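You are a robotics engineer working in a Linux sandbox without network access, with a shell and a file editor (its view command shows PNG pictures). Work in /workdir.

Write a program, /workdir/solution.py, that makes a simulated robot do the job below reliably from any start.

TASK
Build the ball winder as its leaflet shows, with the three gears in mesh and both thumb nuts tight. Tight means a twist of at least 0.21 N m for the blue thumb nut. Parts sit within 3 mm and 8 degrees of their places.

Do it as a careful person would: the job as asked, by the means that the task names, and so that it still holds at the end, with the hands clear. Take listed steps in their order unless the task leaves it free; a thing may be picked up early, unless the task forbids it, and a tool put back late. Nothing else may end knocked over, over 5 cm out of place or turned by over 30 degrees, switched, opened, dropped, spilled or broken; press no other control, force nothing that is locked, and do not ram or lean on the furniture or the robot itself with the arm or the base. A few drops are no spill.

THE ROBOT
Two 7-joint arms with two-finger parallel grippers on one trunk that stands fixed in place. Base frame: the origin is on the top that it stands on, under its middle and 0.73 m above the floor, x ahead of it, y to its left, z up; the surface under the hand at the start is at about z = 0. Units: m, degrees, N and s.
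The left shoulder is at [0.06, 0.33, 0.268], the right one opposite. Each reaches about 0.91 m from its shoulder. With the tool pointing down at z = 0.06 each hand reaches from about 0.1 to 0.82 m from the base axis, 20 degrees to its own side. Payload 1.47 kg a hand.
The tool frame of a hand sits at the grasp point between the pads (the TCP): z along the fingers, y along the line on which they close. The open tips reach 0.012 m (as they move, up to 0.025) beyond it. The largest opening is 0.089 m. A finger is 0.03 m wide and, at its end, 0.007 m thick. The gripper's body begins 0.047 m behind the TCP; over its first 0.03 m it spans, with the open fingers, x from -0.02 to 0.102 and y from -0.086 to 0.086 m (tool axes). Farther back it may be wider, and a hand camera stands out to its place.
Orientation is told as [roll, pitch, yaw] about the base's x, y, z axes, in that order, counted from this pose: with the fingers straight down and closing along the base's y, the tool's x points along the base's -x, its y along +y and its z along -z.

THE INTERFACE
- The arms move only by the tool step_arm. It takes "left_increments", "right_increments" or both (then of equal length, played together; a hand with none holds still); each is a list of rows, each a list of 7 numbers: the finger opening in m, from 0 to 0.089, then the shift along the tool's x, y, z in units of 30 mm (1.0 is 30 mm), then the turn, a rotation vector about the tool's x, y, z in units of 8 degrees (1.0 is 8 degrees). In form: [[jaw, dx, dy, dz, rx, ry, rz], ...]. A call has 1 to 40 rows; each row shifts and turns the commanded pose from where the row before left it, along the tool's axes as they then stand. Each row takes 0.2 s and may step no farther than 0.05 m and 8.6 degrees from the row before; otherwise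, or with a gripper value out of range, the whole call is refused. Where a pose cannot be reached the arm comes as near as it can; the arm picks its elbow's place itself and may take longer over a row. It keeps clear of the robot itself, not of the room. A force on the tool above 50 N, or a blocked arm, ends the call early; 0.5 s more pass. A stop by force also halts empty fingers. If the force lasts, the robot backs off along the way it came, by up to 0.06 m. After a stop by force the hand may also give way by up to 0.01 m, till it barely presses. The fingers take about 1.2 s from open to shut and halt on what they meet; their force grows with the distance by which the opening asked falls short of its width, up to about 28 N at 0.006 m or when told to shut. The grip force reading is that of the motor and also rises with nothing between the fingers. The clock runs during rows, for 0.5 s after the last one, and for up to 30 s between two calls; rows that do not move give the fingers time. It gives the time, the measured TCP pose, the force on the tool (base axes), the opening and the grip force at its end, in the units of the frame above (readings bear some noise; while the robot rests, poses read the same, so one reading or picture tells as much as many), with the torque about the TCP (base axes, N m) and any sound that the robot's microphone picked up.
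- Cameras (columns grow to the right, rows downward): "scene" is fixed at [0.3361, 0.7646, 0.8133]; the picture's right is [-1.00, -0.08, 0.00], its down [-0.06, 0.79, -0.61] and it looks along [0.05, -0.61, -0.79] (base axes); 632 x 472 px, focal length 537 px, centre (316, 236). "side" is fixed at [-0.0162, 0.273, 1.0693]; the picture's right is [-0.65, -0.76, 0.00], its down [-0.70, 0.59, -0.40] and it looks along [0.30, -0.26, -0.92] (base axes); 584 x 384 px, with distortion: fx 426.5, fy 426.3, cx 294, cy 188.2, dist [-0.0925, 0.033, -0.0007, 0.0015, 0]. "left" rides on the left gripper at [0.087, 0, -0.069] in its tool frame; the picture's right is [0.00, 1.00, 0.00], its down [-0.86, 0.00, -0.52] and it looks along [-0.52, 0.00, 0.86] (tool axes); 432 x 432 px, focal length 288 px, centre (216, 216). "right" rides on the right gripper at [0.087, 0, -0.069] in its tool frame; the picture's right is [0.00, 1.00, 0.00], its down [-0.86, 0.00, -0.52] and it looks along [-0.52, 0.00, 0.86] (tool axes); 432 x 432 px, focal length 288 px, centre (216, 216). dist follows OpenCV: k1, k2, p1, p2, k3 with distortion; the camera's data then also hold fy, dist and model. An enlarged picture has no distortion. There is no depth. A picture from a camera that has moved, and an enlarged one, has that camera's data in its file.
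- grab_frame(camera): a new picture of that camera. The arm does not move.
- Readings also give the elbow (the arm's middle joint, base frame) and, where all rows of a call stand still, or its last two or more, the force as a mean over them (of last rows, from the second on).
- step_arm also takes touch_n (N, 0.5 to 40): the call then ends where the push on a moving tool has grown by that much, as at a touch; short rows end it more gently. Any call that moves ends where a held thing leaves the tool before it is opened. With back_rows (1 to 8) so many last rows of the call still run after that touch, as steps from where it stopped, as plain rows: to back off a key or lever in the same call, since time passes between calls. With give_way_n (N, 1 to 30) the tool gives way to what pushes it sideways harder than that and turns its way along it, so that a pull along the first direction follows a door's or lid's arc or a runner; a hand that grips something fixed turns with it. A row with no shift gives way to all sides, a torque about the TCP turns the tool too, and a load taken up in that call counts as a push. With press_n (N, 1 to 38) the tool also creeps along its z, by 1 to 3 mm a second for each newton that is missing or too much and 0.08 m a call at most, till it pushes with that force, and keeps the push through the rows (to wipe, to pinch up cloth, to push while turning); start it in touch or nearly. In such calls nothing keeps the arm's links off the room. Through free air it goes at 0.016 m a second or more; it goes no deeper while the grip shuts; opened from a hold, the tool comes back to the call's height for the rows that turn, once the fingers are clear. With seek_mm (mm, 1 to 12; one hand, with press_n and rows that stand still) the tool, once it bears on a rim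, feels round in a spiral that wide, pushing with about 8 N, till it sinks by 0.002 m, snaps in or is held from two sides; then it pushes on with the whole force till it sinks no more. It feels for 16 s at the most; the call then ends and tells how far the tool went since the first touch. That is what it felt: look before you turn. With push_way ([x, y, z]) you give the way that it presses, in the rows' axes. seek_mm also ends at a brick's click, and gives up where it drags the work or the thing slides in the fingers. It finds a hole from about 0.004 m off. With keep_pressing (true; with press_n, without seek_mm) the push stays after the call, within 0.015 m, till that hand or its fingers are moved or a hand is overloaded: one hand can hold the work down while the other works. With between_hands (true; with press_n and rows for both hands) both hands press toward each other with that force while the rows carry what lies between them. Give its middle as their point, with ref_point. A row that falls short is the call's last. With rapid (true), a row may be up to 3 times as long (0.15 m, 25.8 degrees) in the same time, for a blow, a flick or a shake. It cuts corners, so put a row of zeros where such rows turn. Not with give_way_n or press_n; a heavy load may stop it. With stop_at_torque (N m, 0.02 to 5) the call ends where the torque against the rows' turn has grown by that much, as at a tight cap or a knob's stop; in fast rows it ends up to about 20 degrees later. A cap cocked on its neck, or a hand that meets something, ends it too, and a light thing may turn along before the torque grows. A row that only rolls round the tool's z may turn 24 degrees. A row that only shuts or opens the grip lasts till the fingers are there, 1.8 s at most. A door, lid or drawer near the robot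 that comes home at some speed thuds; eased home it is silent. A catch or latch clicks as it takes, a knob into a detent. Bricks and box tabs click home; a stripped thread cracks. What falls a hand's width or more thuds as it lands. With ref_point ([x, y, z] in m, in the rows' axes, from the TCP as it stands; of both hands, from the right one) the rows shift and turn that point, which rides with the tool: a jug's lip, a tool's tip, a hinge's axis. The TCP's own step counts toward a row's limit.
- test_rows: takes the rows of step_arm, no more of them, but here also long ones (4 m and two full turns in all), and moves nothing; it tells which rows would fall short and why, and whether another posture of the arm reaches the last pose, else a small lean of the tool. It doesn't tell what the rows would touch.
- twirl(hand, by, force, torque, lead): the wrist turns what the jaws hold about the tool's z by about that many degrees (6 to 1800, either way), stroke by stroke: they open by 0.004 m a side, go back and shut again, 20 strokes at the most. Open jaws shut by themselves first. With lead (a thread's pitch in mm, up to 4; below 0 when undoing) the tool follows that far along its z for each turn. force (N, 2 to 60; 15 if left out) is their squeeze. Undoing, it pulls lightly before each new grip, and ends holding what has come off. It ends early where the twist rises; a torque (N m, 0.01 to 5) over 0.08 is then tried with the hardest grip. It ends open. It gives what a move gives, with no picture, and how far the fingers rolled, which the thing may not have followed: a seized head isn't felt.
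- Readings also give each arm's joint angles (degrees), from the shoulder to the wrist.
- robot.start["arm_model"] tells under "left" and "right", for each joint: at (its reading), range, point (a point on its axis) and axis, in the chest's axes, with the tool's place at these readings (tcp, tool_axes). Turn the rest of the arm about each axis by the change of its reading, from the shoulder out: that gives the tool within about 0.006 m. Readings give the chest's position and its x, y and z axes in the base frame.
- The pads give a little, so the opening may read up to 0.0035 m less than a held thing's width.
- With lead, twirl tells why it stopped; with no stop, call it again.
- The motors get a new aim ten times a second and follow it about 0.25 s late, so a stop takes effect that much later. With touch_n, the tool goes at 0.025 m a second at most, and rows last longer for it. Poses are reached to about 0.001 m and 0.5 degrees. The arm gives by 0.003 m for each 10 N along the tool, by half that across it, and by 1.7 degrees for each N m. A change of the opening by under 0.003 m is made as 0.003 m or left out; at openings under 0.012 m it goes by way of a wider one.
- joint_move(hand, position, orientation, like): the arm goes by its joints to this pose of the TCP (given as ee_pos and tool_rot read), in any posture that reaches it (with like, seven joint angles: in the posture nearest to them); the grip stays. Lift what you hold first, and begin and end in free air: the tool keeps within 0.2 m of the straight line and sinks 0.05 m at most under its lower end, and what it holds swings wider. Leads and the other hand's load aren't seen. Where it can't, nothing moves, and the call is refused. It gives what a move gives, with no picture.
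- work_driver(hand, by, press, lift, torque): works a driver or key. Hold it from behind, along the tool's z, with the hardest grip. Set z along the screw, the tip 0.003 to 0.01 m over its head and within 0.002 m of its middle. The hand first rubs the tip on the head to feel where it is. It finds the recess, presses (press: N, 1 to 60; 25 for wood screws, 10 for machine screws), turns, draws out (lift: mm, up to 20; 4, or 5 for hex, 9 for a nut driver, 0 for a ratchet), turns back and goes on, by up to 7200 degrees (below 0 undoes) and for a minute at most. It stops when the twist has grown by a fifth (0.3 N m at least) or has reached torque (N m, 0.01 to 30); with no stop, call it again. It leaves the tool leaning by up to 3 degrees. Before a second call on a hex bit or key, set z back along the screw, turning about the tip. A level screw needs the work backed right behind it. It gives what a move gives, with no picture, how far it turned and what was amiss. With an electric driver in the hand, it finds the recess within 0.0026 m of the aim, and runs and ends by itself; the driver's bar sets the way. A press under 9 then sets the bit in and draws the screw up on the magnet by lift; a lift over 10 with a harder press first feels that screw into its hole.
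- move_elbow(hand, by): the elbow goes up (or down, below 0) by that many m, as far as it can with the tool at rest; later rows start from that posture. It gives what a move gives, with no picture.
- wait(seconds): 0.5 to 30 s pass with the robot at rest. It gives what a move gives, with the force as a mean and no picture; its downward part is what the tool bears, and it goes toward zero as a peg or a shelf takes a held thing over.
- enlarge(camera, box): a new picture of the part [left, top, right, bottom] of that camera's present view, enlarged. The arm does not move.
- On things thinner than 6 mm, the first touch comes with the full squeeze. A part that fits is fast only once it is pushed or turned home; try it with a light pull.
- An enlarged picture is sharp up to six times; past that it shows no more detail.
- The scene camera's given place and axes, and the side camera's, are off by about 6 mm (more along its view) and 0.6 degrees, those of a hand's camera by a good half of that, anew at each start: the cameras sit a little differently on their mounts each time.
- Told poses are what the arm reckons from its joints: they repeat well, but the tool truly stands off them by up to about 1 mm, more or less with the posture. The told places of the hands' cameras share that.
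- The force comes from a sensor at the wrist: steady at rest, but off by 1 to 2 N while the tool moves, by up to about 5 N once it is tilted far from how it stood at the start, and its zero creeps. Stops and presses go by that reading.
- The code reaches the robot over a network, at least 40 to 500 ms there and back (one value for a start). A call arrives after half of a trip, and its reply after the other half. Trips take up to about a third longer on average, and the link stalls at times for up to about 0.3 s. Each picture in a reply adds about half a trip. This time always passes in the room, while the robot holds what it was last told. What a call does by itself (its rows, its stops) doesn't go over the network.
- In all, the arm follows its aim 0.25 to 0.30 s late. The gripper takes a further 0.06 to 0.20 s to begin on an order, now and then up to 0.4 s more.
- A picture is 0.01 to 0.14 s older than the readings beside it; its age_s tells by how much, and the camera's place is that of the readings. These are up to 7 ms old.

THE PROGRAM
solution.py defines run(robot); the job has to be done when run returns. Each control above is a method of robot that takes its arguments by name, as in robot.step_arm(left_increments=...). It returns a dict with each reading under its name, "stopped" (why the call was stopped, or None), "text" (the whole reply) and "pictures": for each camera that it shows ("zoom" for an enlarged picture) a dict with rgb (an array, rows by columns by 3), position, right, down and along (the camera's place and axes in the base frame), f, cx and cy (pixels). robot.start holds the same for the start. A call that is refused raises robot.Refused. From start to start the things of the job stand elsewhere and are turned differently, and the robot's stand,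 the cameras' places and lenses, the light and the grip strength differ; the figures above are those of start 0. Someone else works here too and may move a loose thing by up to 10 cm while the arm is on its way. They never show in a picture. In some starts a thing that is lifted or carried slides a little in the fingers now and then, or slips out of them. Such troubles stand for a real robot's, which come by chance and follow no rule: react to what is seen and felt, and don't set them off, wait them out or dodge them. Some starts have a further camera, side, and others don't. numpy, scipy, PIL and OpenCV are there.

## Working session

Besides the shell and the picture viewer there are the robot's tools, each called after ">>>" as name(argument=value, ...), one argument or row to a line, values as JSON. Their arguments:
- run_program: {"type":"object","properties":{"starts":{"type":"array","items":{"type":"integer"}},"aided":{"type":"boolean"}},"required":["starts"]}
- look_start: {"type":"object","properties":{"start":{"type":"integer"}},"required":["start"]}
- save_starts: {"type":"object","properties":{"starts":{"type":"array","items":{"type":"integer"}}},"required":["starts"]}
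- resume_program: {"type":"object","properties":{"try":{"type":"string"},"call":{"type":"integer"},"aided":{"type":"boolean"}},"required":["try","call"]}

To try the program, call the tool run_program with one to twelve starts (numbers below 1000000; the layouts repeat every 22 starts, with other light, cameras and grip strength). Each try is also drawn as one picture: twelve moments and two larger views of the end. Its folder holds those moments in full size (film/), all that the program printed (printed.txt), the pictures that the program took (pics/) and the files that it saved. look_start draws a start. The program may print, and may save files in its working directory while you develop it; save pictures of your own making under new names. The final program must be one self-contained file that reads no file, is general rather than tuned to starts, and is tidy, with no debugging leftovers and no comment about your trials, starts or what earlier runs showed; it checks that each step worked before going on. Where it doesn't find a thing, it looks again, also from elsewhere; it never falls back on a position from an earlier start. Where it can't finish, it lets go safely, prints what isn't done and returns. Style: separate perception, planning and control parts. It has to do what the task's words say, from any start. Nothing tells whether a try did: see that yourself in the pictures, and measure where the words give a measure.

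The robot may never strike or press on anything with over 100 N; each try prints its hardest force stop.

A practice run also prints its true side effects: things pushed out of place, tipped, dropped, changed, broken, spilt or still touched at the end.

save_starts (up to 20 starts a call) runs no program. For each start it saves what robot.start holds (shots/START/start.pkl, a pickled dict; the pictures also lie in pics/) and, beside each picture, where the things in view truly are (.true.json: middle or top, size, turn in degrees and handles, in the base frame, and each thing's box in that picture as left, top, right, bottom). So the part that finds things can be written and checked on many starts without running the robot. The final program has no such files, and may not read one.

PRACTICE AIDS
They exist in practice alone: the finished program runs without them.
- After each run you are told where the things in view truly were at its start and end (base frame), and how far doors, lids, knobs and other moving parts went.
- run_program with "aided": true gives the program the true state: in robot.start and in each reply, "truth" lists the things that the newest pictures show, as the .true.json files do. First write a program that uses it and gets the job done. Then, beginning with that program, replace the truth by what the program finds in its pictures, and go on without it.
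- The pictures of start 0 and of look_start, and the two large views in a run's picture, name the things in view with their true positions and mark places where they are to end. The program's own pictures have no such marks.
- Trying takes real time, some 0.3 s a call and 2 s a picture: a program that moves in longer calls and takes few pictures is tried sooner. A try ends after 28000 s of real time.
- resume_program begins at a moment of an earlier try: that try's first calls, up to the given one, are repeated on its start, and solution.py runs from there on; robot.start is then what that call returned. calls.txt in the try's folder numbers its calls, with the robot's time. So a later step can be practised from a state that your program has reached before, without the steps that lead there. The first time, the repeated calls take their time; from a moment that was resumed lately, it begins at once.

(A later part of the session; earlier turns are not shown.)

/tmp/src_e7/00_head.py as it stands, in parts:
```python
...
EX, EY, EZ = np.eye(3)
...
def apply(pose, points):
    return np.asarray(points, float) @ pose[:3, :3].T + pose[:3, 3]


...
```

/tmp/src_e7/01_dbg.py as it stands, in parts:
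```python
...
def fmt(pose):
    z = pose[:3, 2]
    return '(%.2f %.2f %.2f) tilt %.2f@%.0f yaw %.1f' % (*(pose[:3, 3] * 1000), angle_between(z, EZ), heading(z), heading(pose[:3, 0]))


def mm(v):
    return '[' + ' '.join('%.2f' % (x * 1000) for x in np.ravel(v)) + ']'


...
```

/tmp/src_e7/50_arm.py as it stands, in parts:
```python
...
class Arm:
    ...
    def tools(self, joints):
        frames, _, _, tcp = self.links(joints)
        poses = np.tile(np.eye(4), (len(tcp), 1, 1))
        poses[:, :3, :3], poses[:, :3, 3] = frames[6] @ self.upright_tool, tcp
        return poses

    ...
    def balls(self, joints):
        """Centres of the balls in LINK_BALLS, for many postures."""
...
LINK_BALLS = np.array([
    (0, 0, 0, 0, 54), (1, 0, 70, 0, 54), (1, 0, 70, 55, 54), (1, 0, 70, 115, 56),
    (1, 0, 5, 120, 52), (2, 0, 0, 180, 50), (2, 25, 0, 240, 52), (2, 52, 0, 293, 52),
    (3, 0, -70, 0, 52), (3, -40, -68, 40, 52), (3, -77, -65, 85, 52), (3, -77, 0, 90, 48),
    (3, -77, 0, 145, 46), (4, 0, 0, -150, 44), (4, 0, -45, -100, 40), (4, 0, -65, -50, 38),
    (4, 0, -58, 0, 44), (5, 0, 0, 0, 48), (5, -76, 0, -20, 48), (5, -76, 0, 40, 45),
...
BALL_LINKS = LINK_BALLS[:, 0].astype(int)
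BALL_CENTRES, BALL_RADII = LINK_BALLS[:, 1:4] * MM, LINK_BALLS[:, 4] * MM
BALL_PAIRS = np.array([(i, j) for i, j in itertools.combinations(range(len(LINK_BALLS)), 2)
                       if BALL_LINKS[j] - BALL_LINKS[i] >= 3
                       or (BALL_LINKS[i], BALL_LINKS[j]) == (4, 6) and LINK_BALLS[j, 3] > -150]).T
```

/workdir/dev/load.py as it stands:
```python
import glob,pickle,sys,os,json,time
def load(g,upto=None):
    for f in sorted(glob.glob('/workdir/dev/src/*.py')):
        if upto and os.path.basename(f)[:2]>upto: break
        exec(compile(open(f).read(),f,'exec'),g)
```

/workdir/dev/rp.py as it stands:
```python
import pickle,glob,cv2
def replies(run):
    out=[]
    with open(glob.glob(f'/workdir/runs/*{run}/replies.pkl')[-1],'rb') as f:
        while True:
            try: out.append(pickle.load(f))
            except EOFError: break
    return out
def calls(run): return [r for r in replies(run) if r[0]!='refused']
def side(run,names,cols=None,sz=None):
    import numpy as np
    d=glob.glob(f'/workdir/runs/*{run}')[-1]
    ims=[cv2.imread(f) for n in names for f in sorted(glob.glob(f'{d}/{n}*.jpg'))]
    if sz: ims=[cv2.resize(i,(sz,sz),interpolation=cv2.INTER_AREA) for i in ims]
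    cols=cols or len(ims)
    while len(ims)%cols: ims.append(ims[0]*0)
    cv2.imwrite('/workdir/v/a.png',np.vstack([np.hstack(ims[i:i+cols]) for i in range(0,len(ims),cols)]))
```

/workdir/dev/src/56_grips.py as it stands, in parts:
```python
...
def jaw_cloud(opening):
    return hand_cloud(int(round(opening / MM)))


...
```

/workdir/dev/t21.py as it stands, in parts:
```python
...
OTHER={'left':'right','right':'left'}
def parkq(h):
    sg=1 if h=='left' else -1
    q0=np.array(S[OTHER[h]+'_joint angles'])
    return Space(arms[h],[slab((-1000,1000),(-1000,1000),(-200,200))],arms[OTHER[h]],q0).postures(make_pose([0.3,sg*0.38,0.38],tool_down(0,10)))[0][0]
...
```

```bash
cd /workdir/dev; cat > t47.py <<'EOF'
from t21 import *
import rp
def report(h,q,qo=None):
    a=arms[h];q=np.array(q);B=a.balls(q)[0];T=a.tools(q)[0]
    print(h,q,fmt(T))
    d=np.linalg.norm(B[:,:2]-a.shoulder[:2],axis=1)-BALL_RADII-0.06
    print('   column gap by ball',[(int(BALL_LINKS[i]),LINK_BALLS[i,1:4].astype(int).tolist(),int(d[i]*1000),int(B[i,2]*1000)) for i in np.argsort(d) if BALL_LINKS[i]>2][:5])
    pts=apply(T,jaw_cloud(.024).fine);dd=np.linalg.norm(pts[:,:2]-a.shoulder[:2],axis=1)-.06;print('   cloud gap %.1f at'%(dd.min()*1000),mm(jaw_cloud(.024).fine[dd.argmin()]))
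    axis=apply(T,np.outer([0,-.05,-.1,-.15,-.2],EZ));print('   axis dist',np.round(np.linalg.norm(axis[:,:2]-a.shoulder[:2],axis=1)*1000),np.round(axis[:,2]*1000))
    i,j=BALL_PAIRS;own=np.linalg.norm(B[i]-B[j],axis=1)-BALL_RADII[i]-BALL_RADII[j];k=own.argmin();print('   own',int(own[k]*1000),LINK_BALLS[i[k]],LINK_BALLS[j[k]])
    if qo is not None:
        O=arms[OTHER[h]].balls(np.array(qo))[0];D=cdist(B,O)-BALL_RADII[:,None]-BALL_RADII;i,j=np.unravel_index(D.argmin(),D.shape);print('   other',int(D.min()*1000),LINK_BALLS[i],LINK_BALLS[j])
report('left',[72.3,17.8,3.5,112.0,-1.4,50.3,-73.4],[-44.5,-39.1,21.5,121.4,8.8,104.4,153.0])
for run,h,ns in (('028_start11','left',(214,215,255,256)),('028_start21','right',(622,623,661,712,717))):
    c=rp.calls(run)
    for n in ns: report(h,c[n][2][h+'_joint angles']);print('      ',[v for k,v in c[n][2].items() if 'reach' in k])
EOF
python3 t47.py
```

```text
left [ 72.3  17.8   3.5 112.   -1.4  50.3 -73.4] (191.94 -181.55 124.52) tilt 179.94@97 yaw -149.93
   column gap by ball [(3, [0, -70, 0], 46, 529), (3, [-40, -68, 40], 96, 534), (3, [-77, 0, 90], 149, 532), (3, [-77, -65, 85], 151, 534), (3, [-77, 0, 145], 194, 497)]
   cloud gap 402.8 at [-14.00 64.00 -41.09]
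   axis dist [528. 528. 528. 528. 528.] [125. 175. 225. 275. 325.]
   own 63 [  4.   0. -58.   0.  44.] [   6.    0.  -18. -122.   44.]
   other 4 [  6.  92.   0. -81.  23.] [ 1.  0. 70.  0. 54.]
left [  83.3   46.5  -78.1  150.5 -138.4  -65.7  129.6] (167.18 272.45 65.03) tilt 148.06@170 yaw -12.90
   column gap by ball [(6, [0, 30, -8], 29, 71), (6, [0, -30, -8], 44, 72), (6, [-42, 0, -100], 51, 172), (6, [0, 28, -72], 56, 125), (6, [0, -28, -72], 68, 126)]
   cloud gap 31.3 at [-16.00 -18.50 24.91]
   axis dist [122. 147. 173. 198. 224.] [ 65. 107. 150. 192. 235.]
   own 67 [  4.   0. -58.   0.  44.] [   6.    0.   18. -122.   44.]
       []
left [  81.8   47.   -75.3  152.4 -136.1  -63.   127.9] (157.51 275.01 50.10) tilt 147.97@170 yaw -12.87
   column gap by ball [(6, [0, 30, -8], 19, 56), (6, [0, -30, -8], 35, 57), (6, [-42, 0, -100], 41, 157), (6, [0, 28, -72], 46, 110), (6, [0, -28, -72], 58, 111)]
   cloud gap 21.4 at [-16.00 -18.50 24.91]
   axis dist [112. 137. 163. 189. 215.] [ 50.  92. 135. 177. 220.]
   own 67 [  4.   0. -58.   0.  44.] [   6.    0.   18. -122.   44.]
       ["row 6 (row 6: the arm would meet the robot's body; short by 0.004 m and 0.0 degrees)"]
left [ 145.8  -25.5  -93.5  156.4  151.1  -49.  -105.6] (149.73 262.95 64.04) tilt 158.29@134 yaw -4.72
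   column gap by ball [(6, [0, 30, -8], 12, 78), (6, [0, 28, -72], 28, 137), (6, [-42, 0, -100], 31, 168), (6, [0, -30, -8], 39, 64), (6, [0, 18, -122], 44, 181)]
   cloud gap 21.9 at [-16.00 -18.50 24.91]
   axis dist [112. 130. 148. 167. 185.] [ 64. 110. 157. 203. 250.]
   own 59 [  4.   0. -58.   0.  44.] [   6.    0.  -18. -122.   44.]
       []
left [ 147.1  -24.8  -95.1  156.5  151.4  -48.1 -106.2] (149.08 263.64 61.16) tilt 158.27@134 yaw -4.72
   column gap by ball [(6, [0, 30, -8], 11, 75), (6, [0, 28, -72], 28, 134), (6, [-42, 0, -100], 30, 166), (6, [0, -30, -8], 38, 61), (6, [0, 18, -122], 43, 178)]
   cloud gap 21.0 at [-16.00 -18.50 24.91]
   axis dist [111. 129. 148. 166. 184.] [ 61. 108. 154. 200. 247.]
   own 59 [  4.   0. -58.   0.  44.] [   6.    0.  -18. -122.   44.]
       ["row 2 (row 2: the arm would meet the robot's body; short by 0.004 m and 0.0 degrees)"]
right [  47.7   59.8  -81.2  149.  -133.3  -71.6  -92.3] (183.34 -367.19 59.56) tilt 147.38@161 yaw -165.46
   column gap by ball [(6, [92, 0, -81], 28, 170), (6, [0, 30, -8], 32, 74), (6, [0, -30, -8], 54, 58), (6, [0, 28, -72], 60, 127), (6, [0, -28, -72], 81, 112)]
   cloud gap 30.7 at [96.00 14.00 -62.00]
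   axis dist [129. 156. 183. 210. 236.] [ 60. 102. 144. 186. 228.]
   own 61 [  4.   0. -58.   0.  44.] [   6.    0.  -18. -122.   44.]
       []
right [  46.6   59.7  -77.7  151.3 -130.6  -68.3  -93.6] (171.18 -362.46 41.23) tilt 147.18@161 yaw -165.38
   column gap by ball [(6, [92, 0, -81], 17, 152), (6, [0, 30, -8], 20, 55), (6, [0, -30, -8], 41, 39), (6, [0, 28, -72], 48, 109), (6, [0, -28, -72], 69, 94)]
   cloud gap 18.6 at [96.00 14.00 -62.00]
   axis dist [116. 143. 170. 197. 224.] [ 41.  83. 125. 167. 209.]
   own 60 [  4.   0. -58.   0.  44.] [   6.    0.  -18. -122.   44.]
       ["row 8 (row 8: the arm would meet the robot's body; short by 0.004 m and 0.0 degrees)"]
right [  47.1   64.6  -79.6  151.6 -128.4  -72.3   83.6] (171.82 -363.95 43.30) tilt 146.88@160 yaw 13.22
   column gap by ball [(6, [0, -30, -8], 21, 57), (6, [0, 30, -8], 42, 42), (6, [0, -28, -72], 49, 111), (6, [-42, 0, -100], 55, 147), (6, [0, 28, -72], 70, 96)]
   cloud gap 25.1 at [-16.00 -18.50 24.91]
   axis dist [117. 144. 171. 199. 226.] [ 43.  85. 127. 169. 211.]
   own 60 [  4.   0. -58.   0.  44.] [   6.    0.   18. -122.   44.]
       ["row 7 (row 7: the arm would meet the robot's body; short by 0.003 m and 0.0 degrees)"]
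right [  46.    59.8  -76.6  151.9 -129.3  -67.3  -94.4] (169.07 -361.62 34.71) tilt 147.46@160 yaw -165.49
   column gap by ball [(6, [92, 0, -81], 14, 145), (6, [0, 30, -8], 18, 49), (6, [0, -30, -8], 39, 33), (6, [0, 28, -72], 45, 102), (6, [0, -28, -72], 66, 87)]
   cloud gap 16.0 at [96.00 14.00 -62.00]
   axis dist [113. 140. 167. 194. 221.] [ 35.  77. 119. 161. 203.]
   own 60 [  4.   0. -58.   0.  44.] [   6.    0.  -18. -122.   44.]
       []
right [  46.8   60.4  -77.9  152.  -129.6  -68.4  -94.6] (169.60 -361.80 39.15) tilt 147.48@160 yaw -165.67
   column gap by ball [(6, [92, 0, -81], 14, 150), (6, [0, 30, -8], 18, 53), (6, [0, -30, -8], 39, 37), (6, [0, 28, -72], 46, 107), (6, [0, -28, -72], 67, 92)]
   cloud gap 16.3 at [96.00 14.00 -62.00]
   axis dist [114. 141. 168. 195. 221.] [ 39.  81. 123. 166. 208.]
   own 60 [  4.   0. -58.   0.  44.] [   6.    0.  -18. -122.   44.]
       ["row 1 (row 1: the arm would meet the robot's body; short by 0.018 m and 0.0 degrees)"]
```

```bash
cd /workdir/dev; wc -l src/*; cat src/50_arm.py src/52_clear.py
```

```text
    96 src/00_head.py
    52 src/01_dbg.py
   155 src/10_shapes.py
   185 src/12_kit.py
   266 src/20_view.py
   118 src/24_fit.py
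   265 src/30_find.py
   125 src/32_bench.py
   115 src/50_arm.py
   116 src/52_clear.py
   165 src/54_route.py
   367 src/56_grips.py
    81 src/58_seats.py
   275 src/70_hand.py
   181 src/72_look.py
   210 src/74_handle.py
   212 src/80_job.py
  2984 total


# =============================================================================
# PLANNING
# =============================================================================

TOOL_DOWN = np.diag([-1.0, 1.0, -1.0])


def tool_down(yaw=0.0, pitch=0.0):
    return turn(EZ, yaw) @ turn(EY, pitch) @ TOOL_DOWN


def turns_about(axis, radians):
    """A stack of rotation matrices about the y (1) or z (2) axis."""
    i, j = (axis + 1) % 3, (axis + 2) % 3
    out = np.zeros(np.shape(radians) + (3, 3))
    out[..., axis, axis] = 1
    out[..., i, i] = out[..., j, j] = np.cos(radians)
    out[..., j, i] = np.sin(radians)
    out[..., i, j] = -out[..., j, i]
    return out


class Arm:
    """Kinematics of one arm.  Stretched upright, its joints turn about z and y by turns."""

    def __init__(self, model, chest):
        self.limits = np.array(model["range"], float)
        undo, points, axes = np.eye(4), [], []
        for point, axis, angle in zip(np.array(model["point"]), model["axis"], model["at"]):
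            points.append(apply(undo, point) + chest)
            axes.append(undo[:3, :3] @ axis)
            undo = undo @ turned(np.eye(4), turn(axis, -angle), point)
        self.signs = np.sign(np.sum(axes, axis=1))
        self.shoulder, elbow, wrist = points[1], points[3], points[5]
        self.upper, self.fore = elbow - self.shoulder, wrist - elbow
        self.hand = apply(undo, model["tcp"]) + chest - wrist
        self.upright_tool = turn(EZ, 180)

    def links(self, joints):
        """Rotations of the seven links, and the elbow, wrist and TCP, for many postures."""
        angles = np.radians(np.atleast_2d(joints) * self.signs)
        frames = [turns_about(2, angles[:, 0])]
        for i in range(1, 7):
            frames.append(frames[-1] @ turns_about(1 if i % 2 else 2, angles[:, i]))
        elbow = self.shoulder + frames[2] @ self.upper
        wrist = elbow + frames[3] @ self.fore
        return frames, elbow, wrist, wrist + frames[5] @ self.hand

    def tools(self, joints):
        frames, _, _, tcp = self.links(joints)
        poses = np.tile(np.eye(4), (len(tcp), 1, 1))
        poses[:, :3, :3], poses[:, :3, 3] = frames[6] @ self.upright_tool, tcp
        return poses

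    def postures(self, tool, step=3.0):
        """Joint angles that put the tool at a pose, sampled along the last joint's range."""
        last = np.radians(np.arange(-171, 171.1, step))
        sixth = tool[:3, :3] @ self.upright_tool @ turns_about(2, -last)
        span = tool[:3, 3] - sixth @ self.hand - self.shoulder
        upper, fore = self.upper[[2, 0]] @ [1, 1j], self.fore[[2, 0]] @ [1, 1j]
        length = np.linalg.norm(span, axis=1)
        cosine = (length ** 2 - abs(upper) ** 2 - abs(fore) ** 2) / (2 * abs(upper) * abs(fore))
        bend = np.arccos(np.clip(cosine, -1, 1)) + np.angle(upper / fore)
        chord = upper * np.exp(-1j * bend) + fore
        local = np.einsum("nji,nj->ni", sixth, span)
        sine = local[:, 1] / np.where(abs(chord.imag) < 1e-9, 1e-9, chord.imag)
        usable = (abs(cosine) < 1) & (abs(sine) < 1)
        last, sixth, bend, chord, local, sine = (
            np.concatenate([v[usable]] * 2) for v in (last, sixth, bend, chord, local, sine))
        roll = -np.arcsin(sine)
        roll[len(roll) // 2:] = np.pi - roll[len(roll) // 2:]
        nod = np.arctan2(chord.imag * np.cos(roll), chord.real) - np.arctan2(local[:, 0], local[:, 2])
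        third = sixth @ turns_about(1, -nod) @ turns_about(2, -roll) @ turns_about(1, -bend)
        lift = np.arccos(np.clip(third[:, 2, 2], -1, 1))
        first = np.arctan2(third[:, 1, 2], third[:, 0, 2])
        twist = np.arctan2(third[:, 2, 1], -third[:, 2, 0])
        rest = [bend, roll, nod, last]
        joints = np.degrees(np.vstack([np.column_stack([first, lift, twist] + rest),
                                       np.column_stack([first + np.pi, -lift, twist + np.pi] + rest)]))
        centres = self.limits.mean(1)
        joints = wrap(joints * self.signs - centres) + centres
        return joints[self.slack(joints) > 2]

    def slack(self, joints):
        """Degrees left to the nearest joint limit."""
        return np.minimum(joints - self.limits[:, 0], self.limits[:, 1] - joints).min(-1)

    def balls(self, joints):
        """Centres of the balls in LINK_BALLS, for many postures."""
        frames, elbow, wrist, tcp = self.links(joints)
        origins = [self.shoulder] * 3 + [elbow, wrist, wrist, tcp]
        frames[6] = frames[6] @ self.upright_tool
        mirror = np.array([1, self.signs[0], 1])
        return np.stack([origins[link] + frames[link] @ (centre * mirror)
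                         for link, centre in zip(BALL_LINKS, BALL_CENTRES)], 1)


# Balls that enclose the right arm's links (the left is its mirror image):
# link, centre in the link's axes and radius, in mm.
LINK_BALLS = np.array([
    (0, 0, 0, 0, 54), (1, 0, 70, 0, 54), (1, 0, 70, 55, 54), (1, 0, 70, 115, 56),
    (1, 0, 5, 120, 52), (2, 0, 0, 180, 50), (2, 25, 0, 240, 52), (2, 52, 0, 293, 52),
    (3, 0, -70, 0, 52), (3, -40, -68, 40, 52), (3, -77, -65, 85, 52), (3, -77, 0, 90, 48),
    (3, -77, 0, 145, 46), (4, 0, 0, -150, 44), (4, 0, -45, -100, 40), (4, 0, -65, -50, 38),
    (4, 0, -58, 0, 44), (5, 0, 0, 0, 48), (5, -76, 0, -20, 48), (5, -76, 0, 40, 45),
    (6, 0, 0, -175, 46), (6, 0, 18, -122, 44), (6, 0, -18, -122, 44), (6, 0, 28, -72, 38),
    (6, 0, -28, -72, 38), (6, 92, 0, -81, 23), (6, -42, 0, -100, 26), (6, 0, 30, -8, 32),
    (6, 0, -30, -8, 32)], float)
BALL_LINKS = LINK_BALLS[:, 0].astype(int)
BALL_CENTRES, BALL_RADII = LINK_BALLS[:, 1:4] * MM, LINK_BALLS[:, 4] * MM
BALL_PAIRS = np.array([(i, j) for i, j in itertools.combinations(range(len(LINK_BALLS)), 2)
                       if BALL_LINKS[j] - BALL_LINKS[i] >= 3
                       or (BALL_LINKS[i], BALL_LINKS[j]) == (4, 6) and LINK_BALLS[j, 3] > -150]).T


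def tip_reach(opening):
    """How far the fingertips reach beyond the TCP; they swing forward as they close."""
    sideways = 0.0355 - (0.0887 - opening) / 2
    return 0.012 + np.sqrt(0.055 ** 2 - sideways ** 2) - 0.042


def finger_solids(opening):
    """Pad, pad holder and linkage of both fingers, in the tool frame."""
    y, z = opening / 2 / MM, tip_reach(opening) / MM
    linkage = [(y + 3, z - 42), (y + 16, z - 42), (y + 52, z - 66), (y + 44, z - 84), (y + 8, -52)]
    finger = [box((-16, 16), (y, y + 6.5), (z - 40, z)),
              box((-10, 10), (y + 6.5, y + 13.5), (z - 48, z - 8)),
              np.array([(x, *corner) for corner in linkage for x in (-14, 14)]) * MM]
    return finger + [solid * [1, -1, 1] for solid in finger]


HAND_BODY = [
    np.vstack([box((-25, 25), (-52, 52), (-48, -47)), box((-38, 38), (-50, 50), (-153, -152))]),
    lathe((-200, 42), (-153, 42), count=12),
    box((-12, 12), (-53, 53), (-178, -153)),
    box((-57, -30), (-18, 18), (-121, -79)),
    np.array([(x, y, z) for y in (-14, 14)
              for x, z in ((74, -75), (96, -62), (110, -85), (88, -99))]) * MM,
    np.array([(x, y, z) for y in (-6, 6)
              for x, z in ((34, -128), (34, -114), (80, -84), (86, -97))]) * MM]


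def surface_points(solids, spacing):
    """Points that cover the faces of convex solids about this densely, corners included."""
    points = []
    for solid in solids:
        for a, b, c in solid[ConvexHull(solid).simplices]:
            n = int(max(distance(a, b), distance(a, c), distance(b, c)) / (0.6 * spacing)) + 1
            i, j = np.nonzero(np.add.outer(np.arange(n + 1), np.arange(n + 1)) <= n)
            points.append(a + np.outer(i / n, b - a) + np.outer(j / n, c - a))
    corners = [solid for solid in solids if len(solid) <= 16]
    return np.vstack([thinned(np.vstack(points), spacing)] + corners)


def thinned(points, spacing):
    return points[np.unique(np.round(points / spacing).astype(int), axis=0, return_index=True)[1]]


class Cloud:
    """Points on something that moves with the tool: fine for close work, coarse for travel."""
    COARSE = 16 * MM

    def __init__(self, fine):
        self.fine, self.coarse = fine, thinned(fine, self.COARSE)


@functools.cache
def body_points():
    return surface_points(HAND_BODY, 6 * MM)


@functools.cache
def hand_cloud(opening_mm):
    return Cloud(np.vstack([surface_points(finger_solids(opening_mm * MM), 3 * MM), body_points()]))


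@functools.cache
def finger_shape(opening_mm):
    palm = box((-27, 27), (-52, 52), (-60, -45))
    return Shape(finger_solids(opening_mm * MM) + [palm], spacing=20 * MM)


@functools.cache
def ball_shape(radius_mm):
    angles = np.radians([-75, -45, -15, 15, 45, 75])
    profile = zip(1.04 * radius_mm * np.sin(angles), 1.08 * radius_mm * np.cos(angles))
    return Shape([lathe(*profile, count=10)], spacing=50 * MM)


class Obstacles:
    """Boxes, cylinders and balls, for signed distances."""

    def __init__(self, blocks):
        self.blocks = list(blocks)
        to_local = np.array([inverse(b.pose) for b in self.blocks], np.float32)
        self.axes, self.offsets = to_local[:, :3, :3], to_local[:, :3, 3]
        self.halves = np.array([b.half for b in self.blocks], np.float32)
        self.round = np.array([b.round for b in self.blocks])
        self.padding = np.array([b.padding for b in self.blocks], np.float32)

    def distances(self, points, which=slice(None)):
        """Distance from each point (rows) to each block (columns)."""
        axes, is_round = self.axes[which], self.round[which]
        local = points.astype(np.float32) @ axes.reshape(-1, 3).T + self.offsets[which].ravel()
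        x, y, z = (np.abs(local[:, i::3]) for i in range(3))
        half = self.halves[which]
        x = np.where(is_round, np.sqrt(x * x + y * y), x) - half[:, 0]
        y = np.where(is_round, -1, y - half[:, 1])
        z = z - half[:, 2]
        outside = np.sqrt(np.maximum(x, 0) ** 2 + np.maximum(y, 0) ** 2 + np.maximum(z, 0) ** 2)
        return outside + np.minimum(np.maximum(np.maximum(x, y), z), 0) - self.padding[which]

    def clearance(self, cloud, poses, enough=20 * MM):
        """The least gap between the blocks and a cloud at any of the poses, up to enough."""
        poses = np.reshape(poses, (-1, 4, 4))
        centre = cloud.coarse.mean(0)
        size = np.linalg.norm(cloud.coarse - centre, axis=1).max()
        slack = enough + 1.5 * Cloud.COARSE
        near = self.distances(poses[:, :3, :3] @ centre + poses[:, :3, 3]) < size + slack
        least = enough
        for pose, candidates in zip(poses, near):
            which = np.flatnonzero(candidates)
            if len(which):
                which = which[self.distances(apply(pose, cloud.coarse), which).min(0) < slack]
            if len(which):
                least = min(least, self.distances(apply(pose, cloud.fine), which).min())
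            if least < 0:
                break
        return float(least)
```

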